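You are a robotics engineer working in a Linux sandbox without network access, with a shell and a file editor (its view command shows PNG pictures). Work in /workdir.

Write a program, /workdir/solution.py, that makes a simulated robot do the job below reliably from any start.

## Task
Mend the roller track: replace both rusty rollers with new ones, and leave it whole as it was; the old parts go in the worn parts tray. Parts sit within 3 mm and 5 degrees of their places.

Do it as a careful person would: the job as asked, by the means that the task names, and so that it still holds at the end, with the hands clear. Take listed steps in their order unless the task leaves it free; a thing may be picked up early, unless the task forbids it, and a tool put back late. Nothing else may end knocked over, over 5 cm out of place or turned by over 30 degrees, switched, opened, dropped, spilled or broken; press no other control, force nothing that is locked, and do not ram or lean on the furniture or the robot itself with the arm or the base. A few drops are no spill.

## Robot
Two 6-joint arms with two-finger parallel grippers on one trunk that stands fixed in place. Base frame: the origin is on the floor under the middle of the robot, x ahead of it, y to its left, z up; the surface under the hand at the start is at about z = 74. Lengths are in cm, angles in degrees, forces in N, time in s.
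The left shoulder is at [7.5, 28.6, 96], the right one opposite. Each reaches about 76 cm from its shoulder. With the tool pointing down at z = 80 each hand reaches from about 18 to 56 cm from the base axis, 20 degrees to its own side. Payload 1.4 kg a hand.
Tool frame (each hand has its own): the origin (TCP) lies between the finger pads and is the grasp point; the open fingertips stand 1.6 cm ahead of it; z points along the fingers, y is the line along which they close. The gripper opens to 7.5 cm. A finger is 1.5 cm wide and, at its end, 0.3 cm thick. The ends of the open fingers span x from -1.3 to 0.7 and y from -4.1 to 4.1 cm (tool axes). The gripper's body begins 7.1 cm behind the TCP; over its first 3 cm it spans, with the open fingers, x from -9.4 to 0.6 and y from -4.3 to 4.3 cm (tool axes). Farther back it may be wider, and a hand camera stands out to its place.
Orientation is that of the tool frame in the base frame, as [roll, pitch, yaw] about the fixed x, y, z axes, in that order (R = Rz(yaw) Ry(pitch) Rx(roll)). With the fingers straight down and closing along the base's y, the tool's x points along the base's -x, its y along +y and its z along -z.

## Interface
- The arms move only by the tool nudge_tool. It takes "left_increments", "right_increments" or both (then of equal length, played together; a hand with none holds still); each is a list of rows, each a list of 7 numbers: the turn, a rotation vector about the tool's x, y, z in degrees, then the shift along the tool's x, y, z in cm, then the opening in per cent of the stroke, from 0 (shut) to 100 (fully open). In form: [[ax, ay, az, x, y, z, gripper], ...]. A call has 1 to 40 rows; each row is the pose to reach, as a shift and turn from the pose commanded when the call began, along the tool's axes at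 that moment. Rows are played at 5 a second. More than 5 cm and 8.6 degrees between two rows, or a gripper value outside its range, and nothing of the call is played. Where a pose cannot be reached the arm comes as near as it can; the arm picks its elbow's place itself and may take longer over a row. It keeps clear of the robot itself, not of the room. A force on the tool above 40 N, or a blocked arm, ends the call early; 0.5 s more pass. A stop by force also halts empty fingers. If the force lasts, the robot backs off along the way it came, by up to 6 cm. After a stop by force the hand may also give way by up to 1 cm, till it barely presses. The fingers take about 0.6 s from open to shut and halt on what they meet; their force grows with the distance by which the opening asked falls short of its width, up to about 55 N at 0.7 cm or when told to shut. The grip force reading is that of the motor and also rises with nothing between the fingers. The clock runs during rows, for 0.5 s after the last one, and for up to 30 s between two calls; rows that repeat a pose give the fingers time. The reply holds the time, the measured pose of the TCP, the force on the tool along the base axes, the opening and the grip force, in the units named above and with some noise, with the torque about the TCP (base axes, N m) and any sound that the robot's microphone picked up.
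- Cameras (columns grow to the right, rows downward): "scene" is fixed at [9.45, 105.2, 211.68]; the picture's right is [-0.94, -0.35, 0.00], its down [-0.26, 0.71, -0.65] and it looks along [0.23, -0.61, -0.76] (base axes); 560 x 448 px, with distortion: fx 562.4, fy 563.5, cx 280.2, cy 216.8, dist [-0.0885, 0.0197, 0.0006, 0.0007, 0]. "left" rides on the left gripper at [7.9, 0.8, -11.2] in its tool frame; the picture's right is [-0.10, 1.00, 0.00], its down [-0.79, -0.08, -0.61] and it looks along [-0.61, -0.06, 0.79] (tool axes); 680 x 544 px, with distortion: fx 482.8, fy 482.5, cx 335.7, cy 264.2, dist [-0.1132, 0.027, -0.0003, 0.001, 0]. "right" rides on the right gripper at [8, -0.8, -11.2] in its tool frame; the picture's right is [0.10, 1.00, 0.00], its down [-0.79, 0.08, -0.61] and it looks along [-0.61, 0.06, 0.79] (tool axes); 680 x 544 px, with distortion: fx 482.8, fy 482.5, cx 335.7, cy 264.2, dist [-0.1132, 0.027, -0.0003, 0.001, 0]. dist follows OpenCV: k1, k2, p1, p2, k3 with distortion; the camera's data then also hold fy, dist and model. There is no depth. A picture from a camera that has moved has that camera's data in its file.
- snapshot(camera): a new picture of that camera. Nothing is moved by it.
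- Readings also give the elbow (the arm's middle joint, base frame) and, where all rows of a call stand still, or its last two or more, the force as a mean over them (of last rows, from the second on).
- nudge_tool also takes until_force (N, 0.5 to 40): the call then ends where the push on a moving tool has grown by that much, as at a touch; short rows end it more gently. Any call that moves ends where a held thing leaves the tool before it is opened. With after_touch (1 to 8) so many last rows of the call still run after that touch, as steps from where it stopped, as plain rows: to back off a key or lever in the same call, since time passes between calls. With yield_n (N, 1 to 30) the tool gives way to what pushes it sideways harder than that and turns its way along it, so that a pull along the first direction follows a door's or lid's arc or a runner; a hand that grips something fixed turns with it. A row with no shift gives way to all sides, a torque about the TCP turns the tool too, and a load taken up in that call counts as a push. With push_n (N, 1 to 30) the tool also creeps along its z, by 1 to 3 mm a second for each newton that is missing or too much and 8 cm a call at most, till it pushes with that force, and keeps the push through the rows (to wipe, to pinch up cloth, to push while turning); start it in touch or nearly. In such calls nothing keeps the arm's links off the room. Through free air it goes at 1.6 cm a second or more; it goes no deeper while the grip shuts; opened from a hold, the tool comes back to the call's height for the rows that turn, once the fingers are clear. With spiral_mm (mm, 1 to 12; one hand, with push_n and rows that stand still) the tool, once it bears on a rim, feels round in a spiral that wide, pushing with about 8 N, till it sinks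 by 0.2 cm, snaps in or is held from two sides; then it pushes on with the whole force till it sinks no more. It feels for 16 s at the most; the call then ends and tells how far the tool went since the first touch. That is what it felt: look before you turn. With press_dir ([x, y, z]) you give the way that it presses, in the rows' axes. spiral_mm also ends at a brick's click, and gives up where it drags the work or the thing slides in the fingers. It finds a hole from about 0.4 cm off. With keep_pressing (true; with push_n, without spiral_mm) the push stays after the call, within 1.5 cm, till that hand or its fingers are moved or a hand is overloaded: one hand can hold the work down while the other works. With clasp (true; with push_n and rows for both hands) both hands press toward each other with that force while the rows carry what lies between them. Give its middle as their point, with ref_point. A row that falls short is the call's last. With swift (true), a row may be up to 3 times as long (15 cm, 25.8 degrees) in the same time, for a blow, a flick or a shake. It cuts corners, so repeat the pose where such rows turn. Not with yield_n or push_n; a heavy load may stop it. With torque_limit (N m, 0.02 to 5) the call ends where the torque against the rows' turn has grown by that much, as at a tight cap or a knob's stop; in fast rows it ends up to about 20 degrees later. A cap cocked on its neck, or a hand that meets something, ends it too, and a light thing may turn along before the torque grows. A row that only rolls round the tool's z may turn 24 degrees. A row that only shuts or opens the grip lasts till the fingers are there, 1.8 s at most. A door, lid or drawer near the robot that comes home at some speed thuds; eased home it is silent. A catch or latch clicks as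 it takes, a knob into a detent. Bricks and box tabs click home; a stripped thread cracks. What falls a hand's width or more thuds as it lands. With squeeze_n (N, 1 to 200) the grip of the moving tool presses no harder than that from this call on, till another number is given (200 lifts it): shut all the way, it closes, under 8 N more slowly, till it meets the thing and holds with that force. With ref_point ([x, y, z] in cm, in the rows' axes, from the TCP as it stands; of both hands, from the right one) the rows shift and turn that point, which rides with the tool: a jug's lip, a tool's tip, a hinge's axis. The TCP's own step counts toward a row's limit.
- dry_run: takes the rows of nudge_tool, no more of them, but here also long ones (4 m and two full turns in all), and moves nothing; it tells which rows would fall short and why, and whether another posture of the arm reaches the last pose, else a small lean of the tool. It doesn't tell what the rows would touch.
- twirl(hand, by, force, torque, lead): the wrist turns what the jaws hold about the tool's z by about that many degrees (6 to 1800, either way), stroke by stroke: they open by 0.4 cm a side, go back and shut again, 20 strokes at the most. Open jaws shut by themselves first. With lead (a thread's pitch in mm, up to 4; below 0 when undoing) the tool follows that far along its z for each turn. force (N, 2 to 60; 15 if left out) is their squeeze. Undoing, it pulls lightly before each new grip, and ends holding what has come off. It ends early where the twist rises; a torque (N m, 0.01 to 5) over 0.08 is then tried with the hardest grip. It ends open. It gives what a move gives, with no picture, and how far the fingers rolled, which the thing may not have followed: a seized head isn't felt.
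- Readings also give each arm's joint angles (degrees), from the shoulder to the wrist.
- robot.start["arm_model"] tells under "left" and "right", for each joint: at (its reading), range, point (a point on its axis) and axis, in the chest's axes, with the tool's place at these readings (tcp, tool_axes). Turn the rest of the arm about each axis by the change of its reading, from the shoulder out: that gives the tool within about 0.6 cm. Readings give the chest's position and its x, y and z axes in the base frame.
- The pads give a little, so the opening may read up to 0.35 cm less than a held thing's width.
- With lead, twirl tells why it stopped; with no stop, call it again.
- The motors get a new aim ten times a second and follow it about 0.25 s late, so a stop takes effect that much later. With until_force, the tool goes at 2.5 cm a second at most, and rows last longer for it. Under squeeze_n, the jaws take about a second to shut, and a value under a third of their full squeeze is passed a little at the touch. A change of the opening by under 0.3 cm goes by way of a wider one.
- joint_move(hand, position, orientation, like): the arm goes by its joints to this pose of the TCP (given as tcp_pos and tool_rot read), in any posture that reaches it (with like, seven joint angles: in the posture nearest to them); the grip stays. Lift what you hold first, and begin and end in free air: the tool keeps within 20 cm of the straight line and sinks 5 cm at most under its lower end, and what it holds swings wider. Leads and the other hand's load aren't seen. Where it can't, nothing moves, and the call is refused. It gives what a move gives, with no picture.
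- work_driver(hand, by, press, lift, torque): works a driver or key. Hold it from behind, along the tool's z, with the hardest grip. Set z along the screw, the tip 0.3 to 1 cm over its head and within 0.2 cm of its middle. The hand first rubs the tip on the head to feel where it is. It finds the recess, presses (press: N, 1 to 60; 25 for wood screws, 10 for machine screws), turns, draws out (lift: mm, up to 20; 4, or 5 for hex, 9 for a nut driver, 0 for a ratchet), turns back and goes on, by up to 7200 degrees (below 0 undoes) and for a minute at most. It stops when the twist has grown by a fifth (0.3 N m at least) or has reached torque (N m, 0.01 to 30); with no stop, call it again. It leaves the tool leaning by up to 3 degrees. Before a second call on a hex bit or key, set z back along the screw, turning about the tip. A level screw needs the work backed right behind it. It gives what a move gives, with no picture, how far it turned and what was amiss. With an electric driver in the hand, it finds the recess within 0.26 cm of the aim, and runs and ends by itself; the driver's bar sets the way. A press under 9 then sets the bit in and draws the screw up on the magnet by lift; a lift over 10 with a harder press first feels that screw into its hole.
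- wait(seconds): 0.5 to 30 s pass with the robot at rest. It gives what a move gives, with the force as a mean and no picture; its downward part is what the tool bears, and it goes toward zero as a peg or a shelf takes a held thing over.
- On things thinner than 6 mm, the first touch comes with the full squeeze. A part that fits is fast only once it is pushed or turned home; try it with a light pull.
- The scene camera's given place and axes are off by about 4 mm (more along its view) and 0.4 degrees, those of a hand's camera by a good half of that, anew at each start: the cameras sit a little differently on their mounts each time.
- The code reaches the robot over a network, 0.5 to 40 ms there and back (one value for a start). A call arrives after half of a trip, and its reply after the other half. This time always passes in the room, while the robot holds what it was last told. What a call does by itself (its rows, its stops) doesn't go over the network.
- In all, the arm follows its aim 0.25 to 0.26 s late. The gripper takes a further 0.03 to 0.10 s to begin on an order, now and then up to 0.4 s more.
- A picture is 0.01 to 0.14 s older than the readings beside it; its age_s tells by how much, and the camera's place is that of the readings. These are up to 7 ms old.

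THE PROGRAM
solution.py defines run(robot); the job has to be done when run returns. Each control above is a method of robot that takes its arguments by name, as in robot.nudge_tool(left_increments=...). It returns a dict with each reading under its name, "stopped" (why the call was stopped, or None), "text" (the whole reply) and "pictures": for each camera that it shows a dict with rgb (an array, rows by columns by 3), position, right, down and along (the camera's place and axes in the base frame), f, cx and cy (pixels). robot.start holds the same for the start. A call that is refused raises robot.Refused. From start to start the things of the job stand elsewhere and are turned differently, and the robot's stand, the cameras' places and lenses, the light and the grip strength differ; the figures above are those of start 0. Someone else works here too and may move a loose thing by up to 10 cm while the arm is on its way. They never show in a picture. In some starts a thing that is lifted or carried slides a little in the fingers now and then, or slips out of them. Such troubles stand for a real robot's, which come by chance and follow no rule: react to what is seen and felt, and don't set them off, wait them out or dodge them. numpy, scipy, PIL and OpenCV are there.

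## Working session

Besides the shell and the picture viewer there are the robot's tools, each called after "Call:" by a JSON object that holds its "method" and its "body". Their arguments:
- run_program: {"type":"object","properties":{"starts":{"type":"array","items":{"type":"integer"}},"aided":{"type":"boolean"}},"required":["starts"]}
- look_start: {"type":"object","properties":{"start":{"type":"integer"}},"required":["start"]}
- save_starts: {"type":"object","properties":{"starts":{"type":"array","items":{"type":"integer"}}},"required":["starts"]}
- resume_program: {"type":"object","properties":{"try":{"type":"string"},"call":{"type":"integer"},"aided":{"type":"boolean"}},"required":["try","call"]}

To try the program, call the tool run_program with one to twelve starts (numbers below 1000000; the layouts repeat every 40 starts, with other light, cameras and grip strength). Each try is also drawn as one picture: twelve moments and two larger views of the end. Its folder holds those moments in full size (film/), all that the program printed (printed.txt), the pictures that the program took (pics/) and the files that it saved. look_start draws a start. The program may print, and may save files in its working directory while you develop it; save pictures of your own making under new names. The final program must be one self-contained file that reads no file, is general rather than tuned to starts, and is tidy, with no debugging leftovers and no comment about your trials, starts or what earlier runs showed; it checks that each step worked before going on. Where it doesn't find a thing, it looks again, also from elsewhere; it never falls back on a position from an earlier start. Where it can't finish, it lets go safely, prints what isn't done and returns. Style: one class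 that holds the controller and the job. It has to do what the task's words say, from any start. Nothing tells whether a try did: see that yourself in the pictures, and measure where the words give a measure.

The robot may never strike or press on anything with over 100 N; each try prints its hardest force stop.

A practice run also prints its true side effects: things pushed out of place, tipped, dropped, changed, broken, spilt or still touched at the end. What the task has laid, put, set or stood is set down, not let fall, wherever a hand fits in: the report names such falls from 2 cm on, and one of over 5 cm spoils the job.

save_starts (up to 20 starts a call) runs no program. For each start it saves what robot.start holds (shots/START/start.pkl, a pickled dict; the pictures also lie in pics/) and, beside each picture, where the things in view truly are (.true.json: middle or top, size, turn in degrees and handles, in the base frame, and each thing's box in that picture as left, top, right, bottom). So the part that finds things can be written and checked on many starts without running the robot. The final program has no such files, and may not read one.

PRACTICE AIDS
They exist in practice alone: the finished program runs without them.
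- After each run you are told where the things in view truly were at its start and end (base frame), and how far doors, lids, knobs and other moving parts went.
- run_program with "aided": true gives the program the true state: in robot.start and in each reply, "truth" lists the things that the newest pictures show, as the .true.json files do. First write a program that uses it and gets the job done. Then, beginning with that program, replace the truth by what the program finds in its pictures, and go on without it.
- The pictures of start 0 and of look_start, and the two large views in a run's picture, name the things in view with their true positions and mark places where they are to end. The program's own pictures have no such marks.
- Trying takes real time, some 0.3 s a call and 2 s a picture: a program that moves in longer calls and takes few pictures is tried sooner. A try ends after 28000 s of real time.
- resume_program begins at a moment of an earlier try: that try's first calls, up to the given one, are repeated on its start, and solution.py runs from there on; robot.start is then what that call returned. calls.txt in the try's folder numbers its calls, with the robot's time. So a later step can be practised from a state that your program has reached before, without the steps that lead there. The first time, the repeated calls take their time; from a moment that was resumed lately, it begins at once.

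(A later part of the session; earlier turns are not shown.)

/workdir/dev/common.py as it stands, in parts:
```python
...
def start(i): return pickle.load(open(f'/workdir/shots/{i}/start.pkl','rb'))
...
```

```bash
cd /workdir/dev && cat > xlib.py <<'E'
import numpy as np, pickle, cv2
from scipy.spatial.transform import Rotation as Rot
def rot(axis,deg):
    return Rot.from_rotvec(np.array(axis,float)*np.radians(deg)).as_matrix()
def eul(r): return Rot.from_euler('xyz',r,degrees=True).as_matrix()
def down(xdir,pitch=0):
    x=np.array([xdir[0],xdir[1],0.]);x/=np.linalg.norm(x);z=np.array([0,0,-1.])
    return np.c_[x,np.cross(z,x),z]@rot([0,1,0],-pitch)
class X:
    def __init__(s,robot):
        s.r=robot;s.last=robot.start;s.log=[];s.n=0
        s.cmd={h:s.pose(h) for h in('left','right')};s.g={'left':100,'right':100}
    def pose(s,h): return np.array(s.last[h+'_tcp_pos'],float),eul(s.last[h+'_tool_rot'])
    def rec(s,r,tag=''):
        s.last={**s.last,**r};s.log.append((tag,r));return r
    def move(s,h,p=None,R=None,g=None,step=2.5,turn=7,hold=1,verbose=False,**kw):
        p0,R0=s.cmd[h];p=p0 if p is None else np.array(p,float);R=R0 if R is None else R
        if g is not None:s.g[h]=g
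        d=R0.T@(p-p0);w=np.degrees(Rot.from_matrix(R0.T@R).as_rotvec())
        n=int(max(1,np.ceil(np.linalg.norm(d)/step),np.ceil(np.linalg.norm(w)/turn)));n=min(n,40-hold)
        rows=[[*map(float,w*min(1,k/n)),*map(float,d*min(1,k/n)),s.g[h]] for k in range(1,n+1+hold)]
        r=s.rec(s.r.nudge_tool(**{h+'_increments':rows},**kw),'move')
        s.cmd[h]=(p,R)
        pm,Rm=s.pose(h)
        print(h,'t',r['t'],'cmd',p.round(2),'err',(pm-p).round(2),'rerr',np.degrees(Rot.from_matrix(Rm@R.T).as_rotvec()).round(1),'F',r[h+'_ft_force'],'T',r[h+'_torque'],'w',r[h+'_grip_width'],r[h+'_finger_force'],r['stopped'],list(r.get('pictures',{})))
        if verbose or r['stopped']:print(r['text'])
        if r['stopped']:s.cmd[h]=(pm,Rm)
        return r
    def snap(s,c,tag=''):
        r=s.rec(s.r.snapshot(camera=c),'snap '+c+' '+tag);return r
    def save(s):
        pickle.dump([('start',s.r.start)]+s.log,open('log.pkl','wb'))
def track(r):
    f=[t for t in r['truth'] if t['name']=='track frame'][0]
    c=np.array(f['centre']);y=np.radians(f['yaw']);u=np.array([np.cos(y),np.sin(y),0]);n=np.array([-u[1],u[0],0]);c[2]=0
    return c,u,n
Z=np.array([0,0,1.])
E
cat > e1.py <<'E'
def run(robot):
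    x=X(robot)
    print(type(robot.start['truth']),robot.start['truth'])
    c,u,n=track(robot.start)
    try:
        x.move('left',[28,35,100],verbose=True)
        p=c-n*8.85
        x.move('right',p+Z*92,down(u),verbose=True);r=x.snap('right');print(r['text'],r.keys())
        x.move('right',p+Z*85,down(u));x.snap('right')
        x.move('right',p+Z*80.8,down(u),g=55,step=1);x.snap('right')
        x.move('right',g=0,hold=4,verbose=True);x.snap('right');x.snap('scene')
        for z in (81.3,81.8,82.3,83,84,87):
            x.move('right',p+Z*z,step=.3,hold=2);x.snap('right')
        x.snap('scene')
        x.move('right',p-n*6+Z*87)
        x.move('right',p-n*6+Z*76,until_force=6,step=1)
        x.move('right',g=60,hold=3)
        x.move('right',p-n*6+Z*90)
        x.snap('scene')
        x.move('right',p+n*0+u*6+Z*85,down(-n),g=100);x.snap('right')
        x.move('right',p+n*5+u*6+Z*85,down(-n));x.snap('right')
        x.move('right',p+n*-3+u*8+Z*84,down(-n,25));x.snap('right')
        x.move('right',p+n*3+u*8+Z*84,down(u));x.snap('right')
        x.move('right',p+n*0+u*8+Z*84,down(u));x.snap('right')
    finally:
        x.save()
E
cat xlib.py e1.py > ../solution.py
```

```text
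(no output)
```

Call:
{"method": "run_program", "body": {"starts": [0], "aided": true}}

```text
start 0: the program ran to its end; ended at 43 s after 38 calls; force stops 0; side effects: none; picture: runs/003_start0/film.png
truly, at the start (base frame, cm): track frame middle [49.2, -9.3, 77.0], turned -91.0 degrees; track roller middle [49.5, 3.9, 77.8], turned -91.0 degrees; track roller middle [40.3, 25.2, 76.8], turned -14.0 degrees; track roller middle [49.2, -9.3, 77.8], turned -91.0 degrees; track roller middle [46.7, 23.6, 76.8], turned -14.0 degrees; track roller middle [48.9, -22.5, 77.8], turned -91.0 degrees; guide rail middle [40.3, -9.1, 79.8], turned -91.0 degrees; guide rail middle [58.0, -9.6, 79.8], turned -91.0 degrees; rusty roller middle [49.4, -2.7, 77.8], turned -91.0 degrees; rusty roller middle [49.0, -15.9, 77.8], turned -91.0 degrees; worn parts tray top [45.9, -44.0, 74.4], turned -99.0 degrees; roller rest middle [49.9, 22.7, 75.6], turned -14.0 degrees; worn parts tray middle [45.9, -44.0, 76.0], turned -99.0 degrees
truly, at the end (base frame, cm): track frame middle [49.2, -9.3, 77.0], turned -91.0 degrees; track roller middle [49.5, 3.8, 77.8], turned -91.0 degrees; track roller middle [40.3, 25.2, 76.8], turned -14.0 degrees; track roller middle [49.1, -9.4, 77.8], turned -91.0 degrees; track roller middle [46.7, 23.6, 76.8], turned -14.0 degrees; track roller middle [48.9, -22.6, 77.8], turned -91.0 degrees; guide rail middle [35.0, -9.1, 75.2], turned -92.0 degrees; guide rail middle [58.0, -9.6, 79.8], turned -91.0 degrees; rusty roller middle [49.4, -2.8, 77.8], turned -91.0 degrees; rusty roller middle [49.0, -16.0, 77.8], turned -91.0 degrees; worn parts tray top [45.9, -44.0, 74.4], turned -99.0 degrees; worn parts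 tray middle [45.9, -44.0, 76.0], turned -99.0 degrees; roller rest middle [49.9, 22.7, 75.6], turned -14.0 degrees; leaflet middle [80.2, -0.8, 87.3], turned -96.0 degrees
ne []
right t 22.0 cmd [40.35 -9.15 87.  ] err [-0.26 -0.19 -1.27] rerr [-0.8  1.2  0.1] F [-0.1, 1.1, -2.3] T [0.02, -0.02, 0.01] w 1.85 54.4 None []
right t 23.5 cmd [34.35 -9.04 87.  ] err [ 0.08 -0.07 -0.63] rerr [-0.6  0.9 -0. ] F [1.8, 0.9, -2.1] T [-0.02, 0.01, 0.0] w 1.85 55.2 None []
right t 28.6 cmd [34.35 -9.04 76.  ] err [0.16 0.04 0.88] rerr [ 0.2 -0.3 -0.1] F [-0.1, -0.6, -0.7] T [-0.03, 0.01, 0.0] w 1.85 54.6 stopped in row 12 (right hand): the force on the tool changed by as much as was asked; the commanded pose now lies on the row's line, as far along as the tool got []
t: 28.6
left_tcp_pos: [27.97, 35.03, 100.2]
left_tool_rot: [179.3, 0.8, 180.0]
left_ft_force: [-0.2, -0.3, -0.5]
left_torque: [0.03, -0.01, -0.01]
left_grip_width: 7.5
left_finger_force: 0.0
left_joint angles: [-10.5, -1.5, 0.0, 101.0, 79.6, 90.5, -10.5]
left_elbow: [7.31, 30.2, 122.4]
right_tcp_pos: [34.51, -9.0, 76.88]
right_tool_rot: [-179.7, 0.2, -91.1]
right_ft_force: [-0.1, -0.6, -0.7]
right_torque: [-0.03, 0.01, 0.0]
right_grip_width: 1.85
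right_finger_force: 54.6
right_joint angles: [41.6, 38.5, 0.0, 104.0, 37.2, 90.1, -47.3]
right_elbow: [19.8, -17.83, 116.71]
right joints allow a turn about the tool's z of: [170.0, -70.0]
chest position: [-0.01, -0.01, 95.98]
chest axes: [[1.0, 0.0, 0.0], [0.0, 1.0, 0.0], [0.0, 0.0, 1.0]]
stopped in row 12 (right hand): the force on the tool changed by as much as was asked; the commanded pose now lies on the row's line, as far along as the tool got
right t 30.2 cmd [34.51 -9.   76.88] err [-0.01  0.03 -0.01] rerr [0. 0. 0.] F [-0.6, -0.2, 0.5] T [0.0, 0.03, 0.03] w 4.54 0.1 None []
right t 32.1 cmd [34.35 -9.04 90.  ] err [-0.1  -0.16 -0.71] rerr [-0.6  0.6  0.1] F [-0.7, -0.3, -0.9] T [-0.01, -0.02, 0.03] w 4.54 0.0 None []
right t 35.5 cmd [ 40.25 -15.14  85.  ] err [-0.04  0.26  0.35] rerr [ 0.1 -0.6  0.6] F [-1.1, -0.1, 0.5] T [0.02, 0.0, 0.04] w 7.5 0.0 None []
right t 36.9 cmd [ 45.25 -15.23  85.  ] err [0.01 0.23 0.29] rerr [ 0.1 -0.9  0.1] F [-3.1, -1.1, 0.0] T [0.0, 0.02, 0.0] w 7.5 0.1 None []
right t 38.6 cmd [ 37.21 -17.09  84.  ] err [ 0.03 -0.03 -0.28] rerr [-0.1  0.4  0.1] F [0.4, -0.1, -0.5] T [0.02, -0.05, 0.0] w 7.5 0.1 None []
right t 42.2 cmd [ 43.21 -17.2   84.  ] err [ 0.03 -0.11  0.12] rerr [ 0.4 -0.4 -0.5] F [-2.9, -1.7, 0.4] T [0.02, -0.01, -0.03] w 7.5 0.0 None []
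right t 43.4 cmd [ 40.21 -17.14  84.  ] err [ 0.02 -0.24 -0.43] rerr [-0.1  0.6  0.1] F [3.3, 0.3, -1.1] T [0.0, 0.03, 0.04] w 7.5 0.0 None []
```

```bash
cd /workdir/runs/003_start0 && ls . pics film && grep -E '^(right|left) t ' printed.txt | head -14 | cut -c1-200; head -5 calls.txt | cut -c1-300; grep -n -i -E 'sound|click' printed.txt
```

```text
.:
calls.txt
film
film.png
log.pkl
pics
printed.txt
solution.py

film:
00_0s.png
01_7s.png
02_7s.png
03_12s.png
04_17s.png
05_22s.png
06_22s.png
07_29s.png
08_32s.png
09_39s.png
10_39s.png
11_43s.png

pics:
000_left.json
000_left.png
000_right.json
000_right.png
000_scene.json
000_scene.png
004_right.json
004_right.png
006_right.json
006_right.png
008_right.json
008_right.png
010_right.json
010_right.png
011_scene.json
011_scene.png
013_right.json
013_right.png
015_right.json
015_right.png
017_right.json
017_right.png
020_right.json
020_right.png
022_right.json
022_right.png
024_right.json
024_right.png
025_scene.json
025_scene.png
031_scene.json
031_scene.png
033_right.json
033_right.png
035_right.json
035_right.png
038_right.json
038_right.png
040_right.json
040_right.png
042_right.json
042_right.png
left t 3.2 cmd [ 28.  35. 100.] err [-0.12  0.01  0.11] rerr [ 0.6 -0.2  0.1] F [-1.5, -0.4, -1.0] T [-0.01, 0.02, 0.01] w 7.5 0.0 None []
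right t 6.5 cmd [40.35 -9.15 92.  ] err [ 0.03 -0.2   0.3 ] rerr [ 0.4 -0.3 -0.5] F [-0.6, -0.3, -0.3] T [-0.02, 0.01, -0.03] w 7.5 0.0 None []
right t 7.9 cmd [40.35 -9.15 85.  ] err [ 0.11 -0.03  0.57] rerr [ 0.4 -0.4 -0.4] F [0.7, -0.2, -0.3] T [-0.02, 0.02, 0.02] w 7.5 0.0 None []
right t 9.7 cmd [40.35 -9.15 80.8 ] err [0.16 0.05 0.65] rerr [ 0.3 -0.5 -0.3] F [-0.1, 0.7, 1.5] T [0.04, 0.0, -0.02] w 4.09 0.1 None []
right t 11.5 cmd [40.35 -9.15 80.8 ] err [-0.17 -0.05  0.64] rerr [0.  0.2 0.3] F [-0.3, 0.3, 3.4] T [0.08, -0.16, 0.11] w 1.85 55.3 None []
right t 12.9 cmd [40.35 -9.15 81.3 ] err [-0.19 -0.06  0.18] rerr [-0.1  0.3  0.3] F [-0.1, -1.6, 0.1] T [0.03, -0.25, 0.14] w 1.85 55.0 None []
right t 14.3 cmd [40.35 -9.15 81.8 ] err [-0.23 -0.12 -0.27] rerr [-0.1  0.3  0.3] F [-0.7, -0.6, -1.8] T [0.03, -0.36, 0.2] w 1.85 55.3 None []
right t 15.7 cmd [40.35 -9.15 82.3 ] err [-0.3  -0.1  -0.73] rerr [-0.3  0.5  0.3] F [-3.3, -2.3, -5.5] T [0.08, -0.48, 0.27] w 1.85 55.6 None []
right t 17.3 cmd [40.35 -9.15 83.  ] err [-0.21 -0.13 -0.88] rerr [-0.5  0.7  0.3] F [-0.7, 0.4, -1.8] T [0.0, -0.05, 0.02] w 1.85 54.9 None []
right t 19.1 cmd [40.35 -9.15 84.  ] err [-0.34 -0.22 -1.18] rerr [-0.8  1.1  0.2] F [-0.1, 0.2, -3.1] T [0.01, -0.02, 0.01] w 1.85 55.4 None []
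right t 22.0 cmd [40.35 -9.15 87.  ] err [-0.26 -0.19 -1.27] rerr [-0.8  1.2  0.1] F [-0.1, 1.1, -2.3] T [0.02, -0.02, 0.01] w 1.85 54.4 None []
right t 23.5 cmd [34.35 -9.04 87.  ] err [ 0.08 -0.07 -0.63] rerr [-0.6  0.9 -0. ] F [1.8, 0.9, -2.1] T [-0.02, 0.01, 0.0] w 1.85 55.2 None []
right t 28.6 cmd [34.35 -9.04 76.  ] err [0.16 0.04 0.88] rerr [ 0.2 -0.3 -0.1] F [-0.1, -0.6, -0.7] T [-0.03, 0.01, 0.0] w 1.85 54.6 stopped in row 12 (right hand): the force on the tool changed by a
right t 30.2 cmd [34.51 -9.   76.88] err [-0.01  0.03 -0.01] rerr [0. 0. 0.] F [-0.6, -0.2, 0.5] T [0.0, 0.03, 0.03] w 4.54 0.1 None []
1 3.2 s nudge_tool
2 6.5 s nudge_tool
3 6.5 s snapshot
4 7.9 s nudge_tool
5 7.9 s snapshot
```

View /workdir/runs/003_start0/film.png

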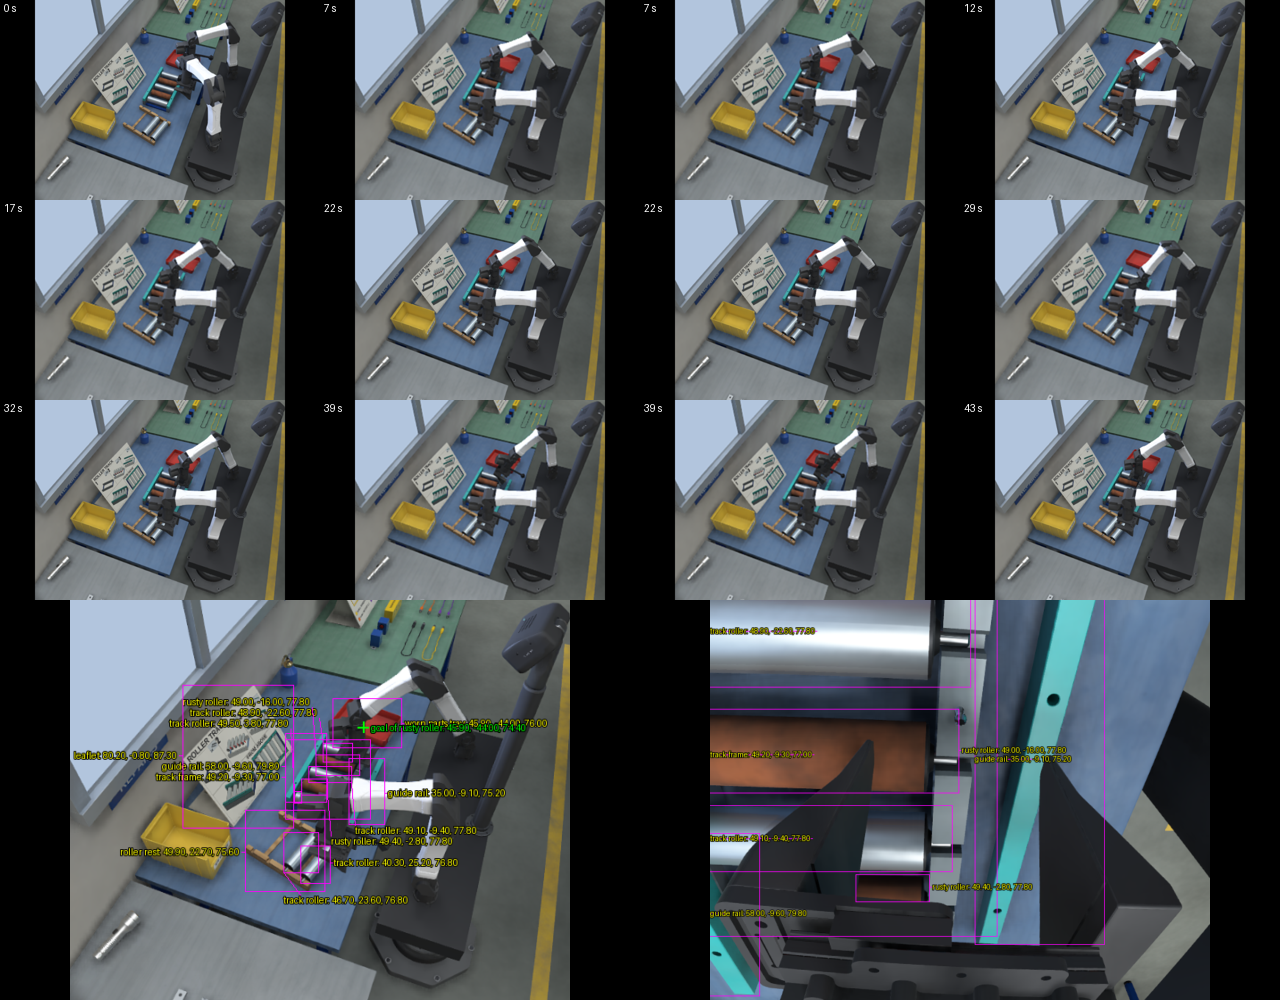

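```bash
cd /workdir/dev && cat > mont.py <<'E'
import sys,cv2,numpy as np,glob
def mont(files,cols=3,sc=1.0,out='/workdir/tmp/m.png'):
    ims=[]
    for f in files:
        im=cv2.imread(f) if isinstance(f,str) else f
        im=cv2.resize(im,(int(680*sc),int(544*sc)),interpolation=cv2.INTER_AREA)
        if isinstance(f,str):cv2.putText(im,f.split('/')[-1][:-4],(4,16),0,.5,(0,255,255),1)
        ims.append(im)
    while len(ims)%cols:ims.append(ims[0]*0)
    cv2.imwrite(out,np.vstack([np.hstack(ims[i:i+cols]) for i in range(0,len(ims),cols)]))
if __name__=='__main__':
    d=sys.argv[1];cols=int(sys.argv[2]);sc=float(sys.argv[3])
    mont([glob.glob(f'/workdir/runs/{d}*/pics/{int(n):03d}_*.png')[0] for n in sys.argv[4:]],cols,sc)
E
python3 mont.py 003 3 1 4 10 24 33 35 38
```

```text
(no output)
```

View /workdir/tmp/m.png

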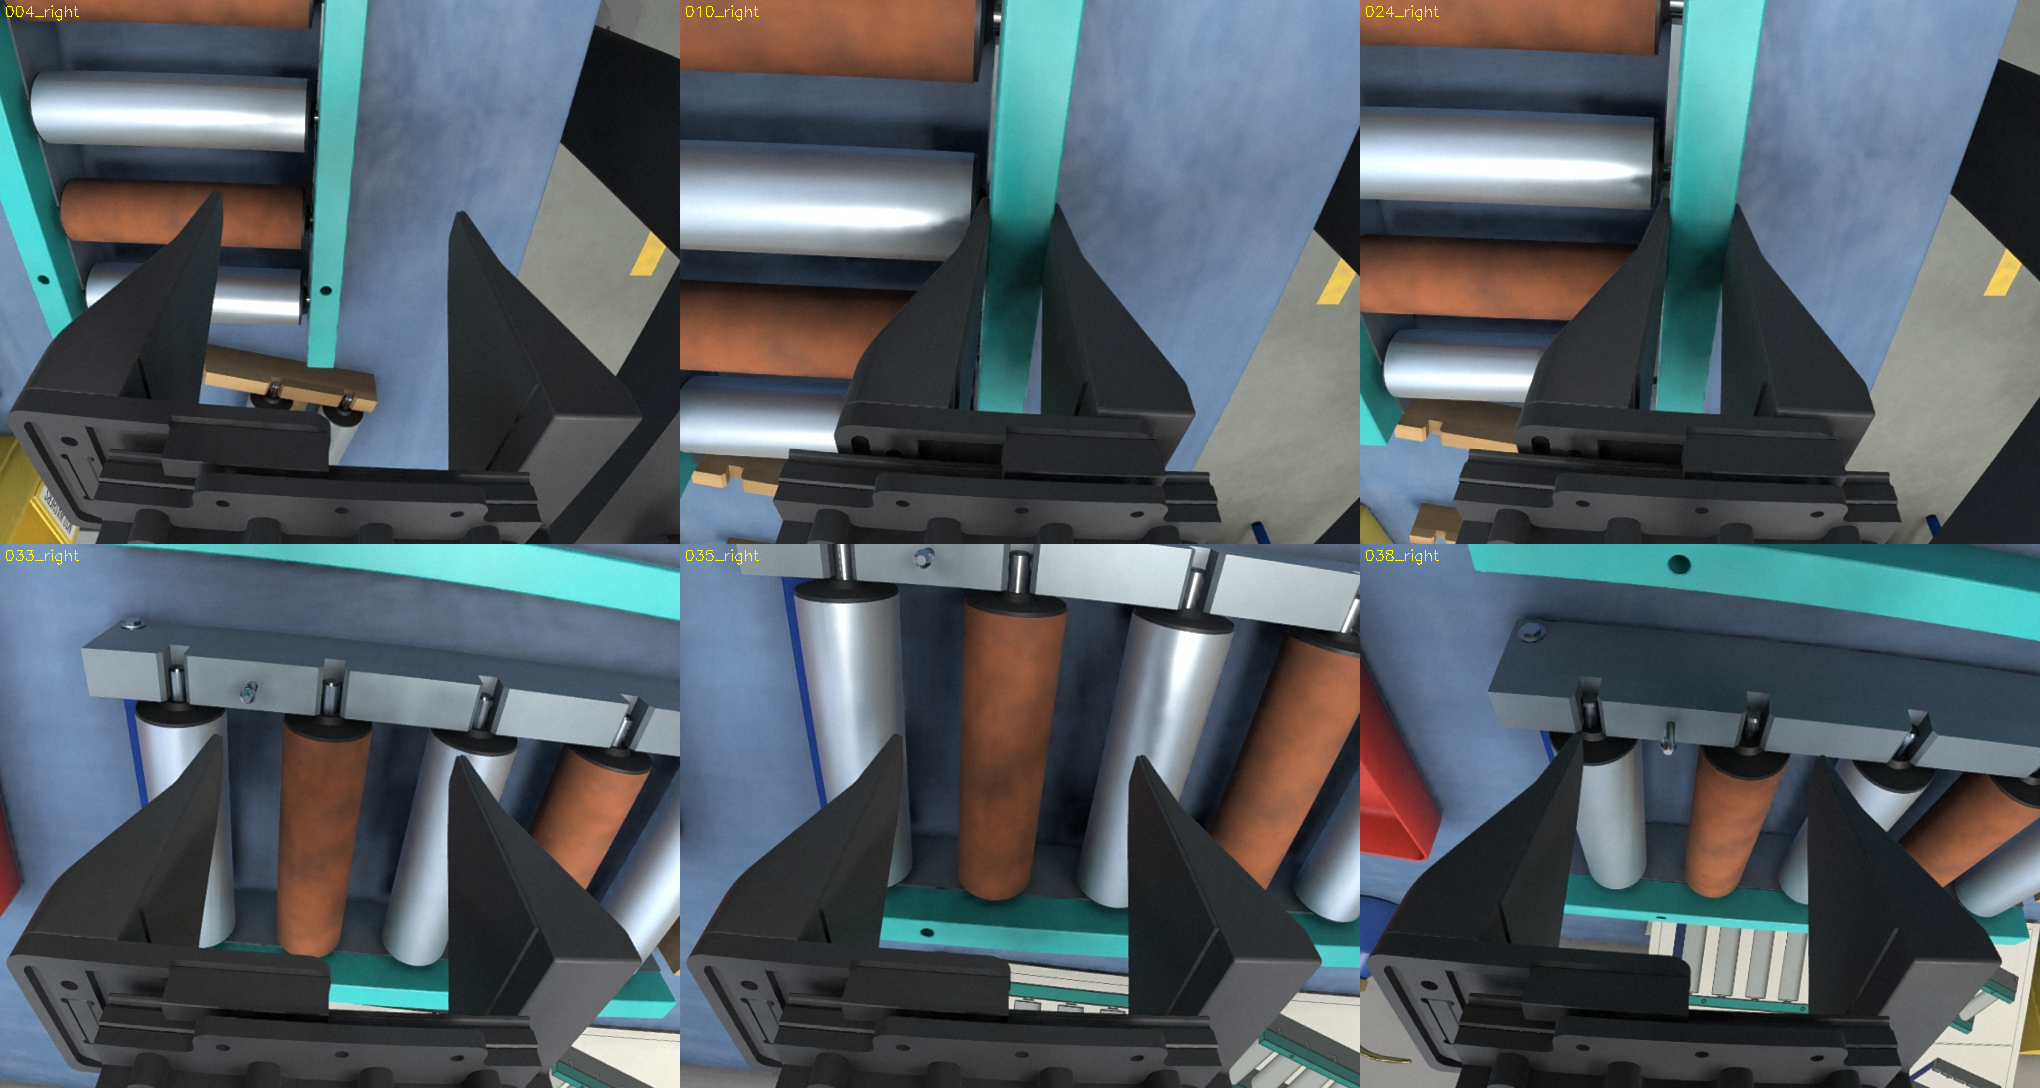

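```bash
cd /workdir/dev && python3 -c "
import cv2,numpy as np
d='/workdir/runs/003_start0/pics/'
def c(n,x,y,w=200,h=130,f=5): 
    im=cv2.imread(d+n)[y:y+h,x:x+w]; im=(255*(im/255.)**.7).astype(np.uint8)
    return cv2.resize(im,None,fx=f,fy=f,interpolation=cv2.INTER_CUBIC)
cv2.imwrite('../tmp/m.png',np.vstack([np.hstack([c('033_right.png',190,90),c('038_right.png',260,120)]),np.hstack([c('035_right.png',190,0),c('042_right.png',260,80)])]))
"
```

```text
(no output)
```

View /workdir/tmp/m.png

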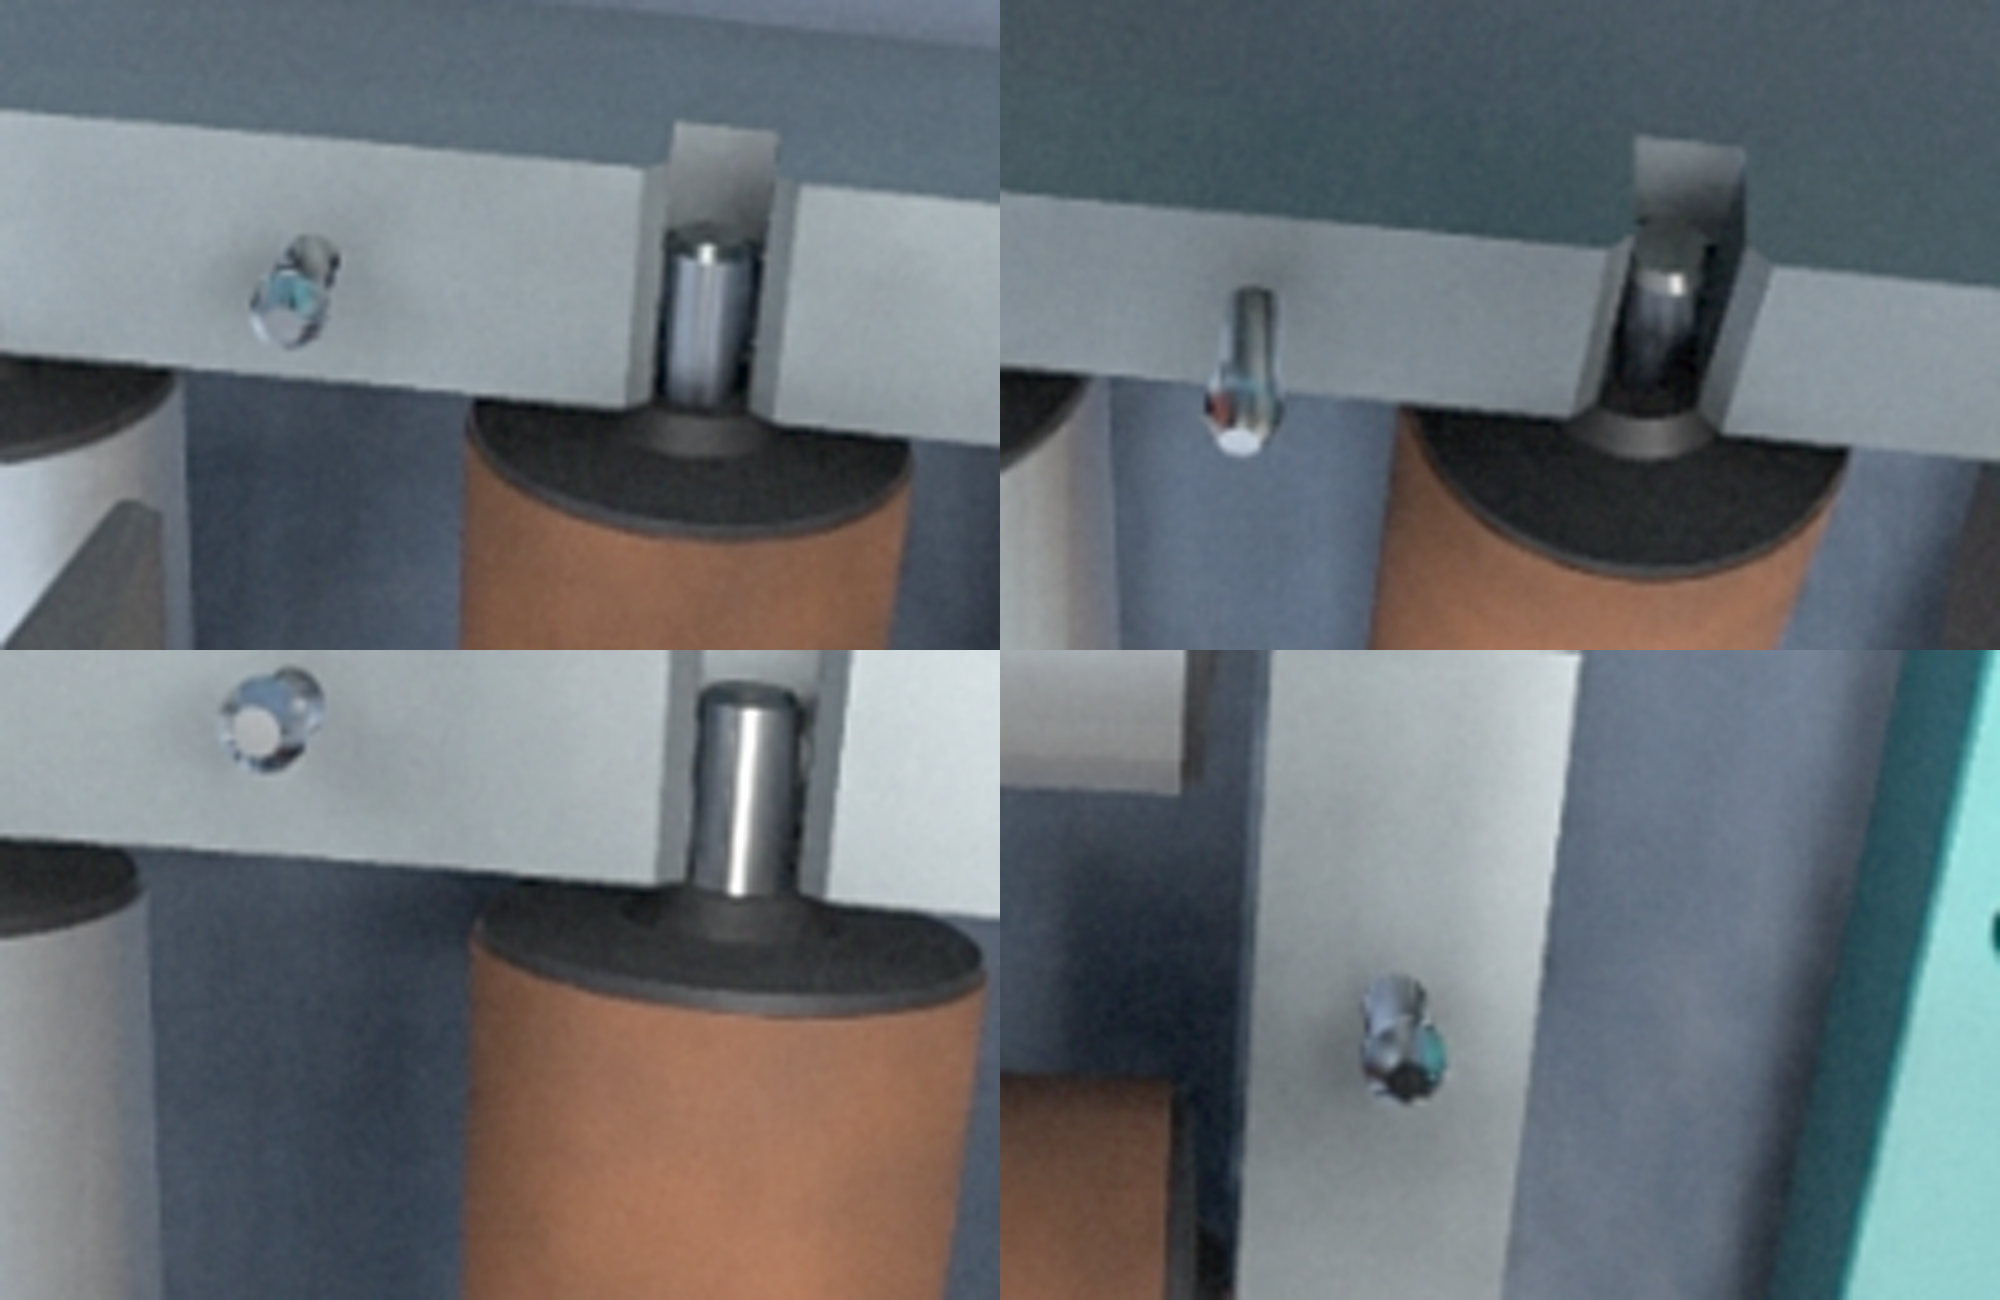

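```bash
cd /workdir/dev && cat > col.py <<'E'
from common import *
import cv2
import matplotlib; matplotlib.use('Agg')
import matplotlib.pyplot as plt
fig,ax=plt.subplots(2,3,figsize=(18,11))
for a,(i,c) in zip(ax.flat,[(0,'right'),(3,'right'),(6,'left'),(8,'scene'),(11,'scene'),(22,'right')]):
    im=start(i)['pictures'][c]['rgb'];im=cv2.GaussianBlur(im,(0,0),1).reshape(-1,3)[::7].astype(float)
    l=np.log(im+8)
    a.scatter(l[:,0]-l[:,1],l[:,2]-l[:,1],c=im/255,s=1);a.set_xlim(-1.6,1.5);a.set_ylim(-1.4,1);a.grid();a.set_title(f'{i} {c}')
plt.tight_layout();plt.savefig('../tmp/m.png',dpi=80)
E
python3 col.py; pip list 2>/dev/null | head -40
python3 - <<'E'
import pickle,numpy as np,cv2
from common import *
for i in range(0,40,2):
    s=start(i);o=[]
    for c in ('scene','left','right'):
        im=s['pictures'][c]['rgb'];l=np.log(cv2.GaussianBlur(im,(0,0),1).astype(float)+8);a=l[...,0]-l[...,1];b=l[...,2]-l[...,1]
        m=(a<-.08)&(a>-.45)&(b>.1)&(b<.45)&(im[...,1]>70)
        t=(a<-.5)&(b<.15)&(im[...,1]>120)
        r=(a>.35)&(b<-.25)&(b>-.8)&(a<.85)
        f=lambda m:'%5.2f %5.2f %3d'%(np.median(a[m]),np.median(b[m]),np.median(im[...,1][m])) if m.sum()>50 else '      -       '
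        o.append(' | '.join(map(f,(m,t,r))))
    print(i,' || '.join(o))
E
```

```text
0 -0.18  0.20 127 | -0.80  0.02 173 |  0.42 -0.27  75 || -0.20  0.22 115 | -0.83  0.01 172 |  0.44 -0.29  83 || -0.19  0.21 113 | -0.81 -0.01 176 |  0.45 -0.31  84
2 -0.17  0.20 123 | -0.81 -0.01 161 |  0.45 -0.28  62 || -0.15  0.17 123 | -0.80 -0.04 170 |  0.48 -0.33  70 || -0.20  0.23 109 | -0.76  0.01 170 |  0.44 -0.29  66
4 -0.21  0.23 122 | -0.82  0.01 176 |  0.43 -0.27  78 || -0.18  0.19 128 | -0.82 -0.01 188 |  0.45 -0.30  76 || -0.22  0.23 129 | -0.85  0.03 183 |  0.42 -0.27  88
6 -0.26  0.23 140 | -0.81  0.03 184 |  0.38 -0.28  79 || -0.23  0.23 123 | -0.86  0.03 176 |  0.42 -0.28  77 || -0.21  0.22 126 | -0.76  0.01 183 |  0.44 -0.29  81
8 -0.25  0.23 101 | -0.67  0.02 162 |  0.39 -0.28  67 || -0.25  0.25 129 | -0.89  0.04 186 |  0.41 -0.27  85 || -0.26  0.25 147 | -0.87  0.03 212 |       -       
10 -0.23  0.25 114 | -0.71  0.04 164 |  0.42 -0.27  73 || -0.22  0.24 111 | -0.85  0.02 161 |  0.43 -0.28  66 || -0.26  0.26 113 | -0.82  0.05 170 |  0.39 -0.27  68
12 -0.21  0.19 110 | -0.85 -0.01 161 |  0.42 -0.29  67 || -0.22  0.21 114 | -0.87  0.01 164 |  0.42 -0.29  77 || -0.21  0.21 107 | -0.84 -0.01 165 |  0.43 -0.30  77
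14 -0.29  0.28 132 | -0.90  0.08 186 |       -        || -0.23  0.26 117 | -0.85  0.04 161 |  0.43 -0.27  81 || -0.23  0.26 105 | -0.83  0.03 164 |  0.43 -0.27  82
16 -0.21  0.19 145 | -0.79  0.00 199 |  0.41 -0.28  86 || -0.21  0.20 134 | -0.82  0.00 216 |  0.41 -0.29  92 || -0.20  0.20 116 | -0.71 -0.01 188 |  0.44 -0.31  80
18 -0.21  0.18 116 | -0.79 -0.01 150 |  0.40 -0.29  65 || -0.17  0.17 107 | -0.85 -0.04 159 |  0.45 -0.33  73 || -0.16  0.17 103 | -0.75 -0.05 146 |  0.48 -0.35  60
20 -0.21  0.18 136 | -0.62 -0.01 170 |  0.41 -0.30  83 || -0.16  0.17 140 | -0.78 -0.03 192 |  0.47 -0.32  92 || -0.17  0.17 161 | -0.78 -0.03 232 |  0.46 -0.32 107
22 -0.19  0.21 127 | -0.74  0.02 184 |  0.44 -0.27  89 || -0.19  0.23 118 | -0.82  0.02 186 |  0.45 -0.28  86 || -0.20  0.22 117 | -0.82  0.00 185 |  0.45 -0.30  93
24 -0.23  0.24 120 | -0.84  0.03 172 |  0.41 -0.27  79 || -0.24  0.26 105 | -0.86  0.04 160 |  0.42 -0.27  78 || -0.24  0.24 117 | -0.84  0.02 177 |  0.41 -0.28  86
26 -0.23  0.25 133 | -0.82  0.05 201 |       -        || -0.23  0.23 132 | -0.86  0.03 187 |  0.41 -0.27  94 || -0.19  0.22 133 | -0.81  0.01 193 |  0.45 -0.29  97
28 -0.24  0.21 107 | -0.86  0.01 154 |  0.40 -0.28  71 || -0.23  0.20 118 | -0.84 -0.01 186 |  0.41 -0.30  88 || -0.27  0.24 106 | -0.91  0.02 172 |  0.38 -0.29  88
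30 -0.22  0.23 122 | -0.81  0.01 170 |  0.42 -0.29  74 || -0.22  0.22 131 | -0.88  0.02 190 |  0.42 -0.28  80 || -0.16  0.19 111 | -0.73 -0.02 167 |  0.49 -0.32  69
32 -0.20  0.20 120 | -0.67 -0.01 169 |  0.43 -0.41  78 || -0.22  0.19 128 | -0.86 -0.01 206 |  0.41 -0.31  84 || -0.23  0.21 120 | -0.79 -0.01 186 |  0.42 -0.30  77
34 -0.20  0.24 119 | -0.70  0.03 175 |  0.44 -0.27  77 || -0.24  0.24 133 | -0.88  0.03 192 |  0.40 -0.27  84 || -0.23  0.23 128 | -0.82  0.02 194 |  0.41 -0.28  81
36 -0.21  0.18 125 | -0.85 -0.02 172 |  0.41 -0.32  68 || -0.16  0.15 135 | -0.81 -0.06 198 |  0.46 -0.35  78 || -0.23  0.19 115 | -0.84 -0.02 184 |  0.41 -0.32  79
38 -0.13  0.17 106 | -0.76 -0.05 146 |  0.48 -0.34  59 || -0.17  0.18 105 | -0.78 -0.03 152 |  0.47 -0.32  67 || -0.24  0.24 118 | -0.81  0.02 173 |  0.41 -0.29  72Traceback (most recent call last):
  File "/workdir/dev/col.py", line 3, in <module>
    import matplotlib; matplotlib.use('Agg')
    ^^^^^^^^^^^^^^^^^
ModuleNotFoundError: No module named 'matplotlib'
```

```bash
cd /workdir/dev && cat > col.py <<'E'
from common import *
import cv2
out=np.full((900,1200,3),255,np.uint8)
def px(a,b): return (np.clip((a+1.6)*380,0,1199)).astype(int),(np.clip((1.0-b)*380,0,899)).astype(int)
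for v in np.arange(-1.4,1.5,.2):
    x,y=px(np.array(v),np.array(v));cv2.line(out,(int(x),0),(int(x),899),(220,220,220));cv2.line(out,(0,int(y)),(1199,int(y)),(220,220,220))
    cv2.putText(out,'%.1f'%v,(int(x),12),0,.4,(0,0,0));cv2.putText(out,'%.1f'%v,(0,int(y)),0,.4,(0,0,0))
for i,c in [(0,'right'),(3,'right'),(6,'left'),(8,'right'),(2,'left'),(11,'scene'),(22,'right')]:
    im=cv2.GaussianBlur(start(i)['pictures'][c]['rgb'],(0,0),1)
    g=np.abs(cv2.Laplacian(cv2.GaussianBlur(im,(0,0),1.5).astype(np.float32),-1)).sum(2)+np.abs(cv2.Sobel(im,cv2.CV_32F,1,0)).sum(2)/8+np.abs(cv2.Sobel(im,cv2.CV_32F,0,1)).sum(2)/8
    im=im[g<12];l=np.log(im+8.)
    x,y=px(l[:,0]-l[:,1],l[:,2]-l[:,1]);out[y,x]=im
cv2.imwrite('../tmp/m.png',out[:,:,::-1])
E
python3 col.py
```

```text
(no output)
```

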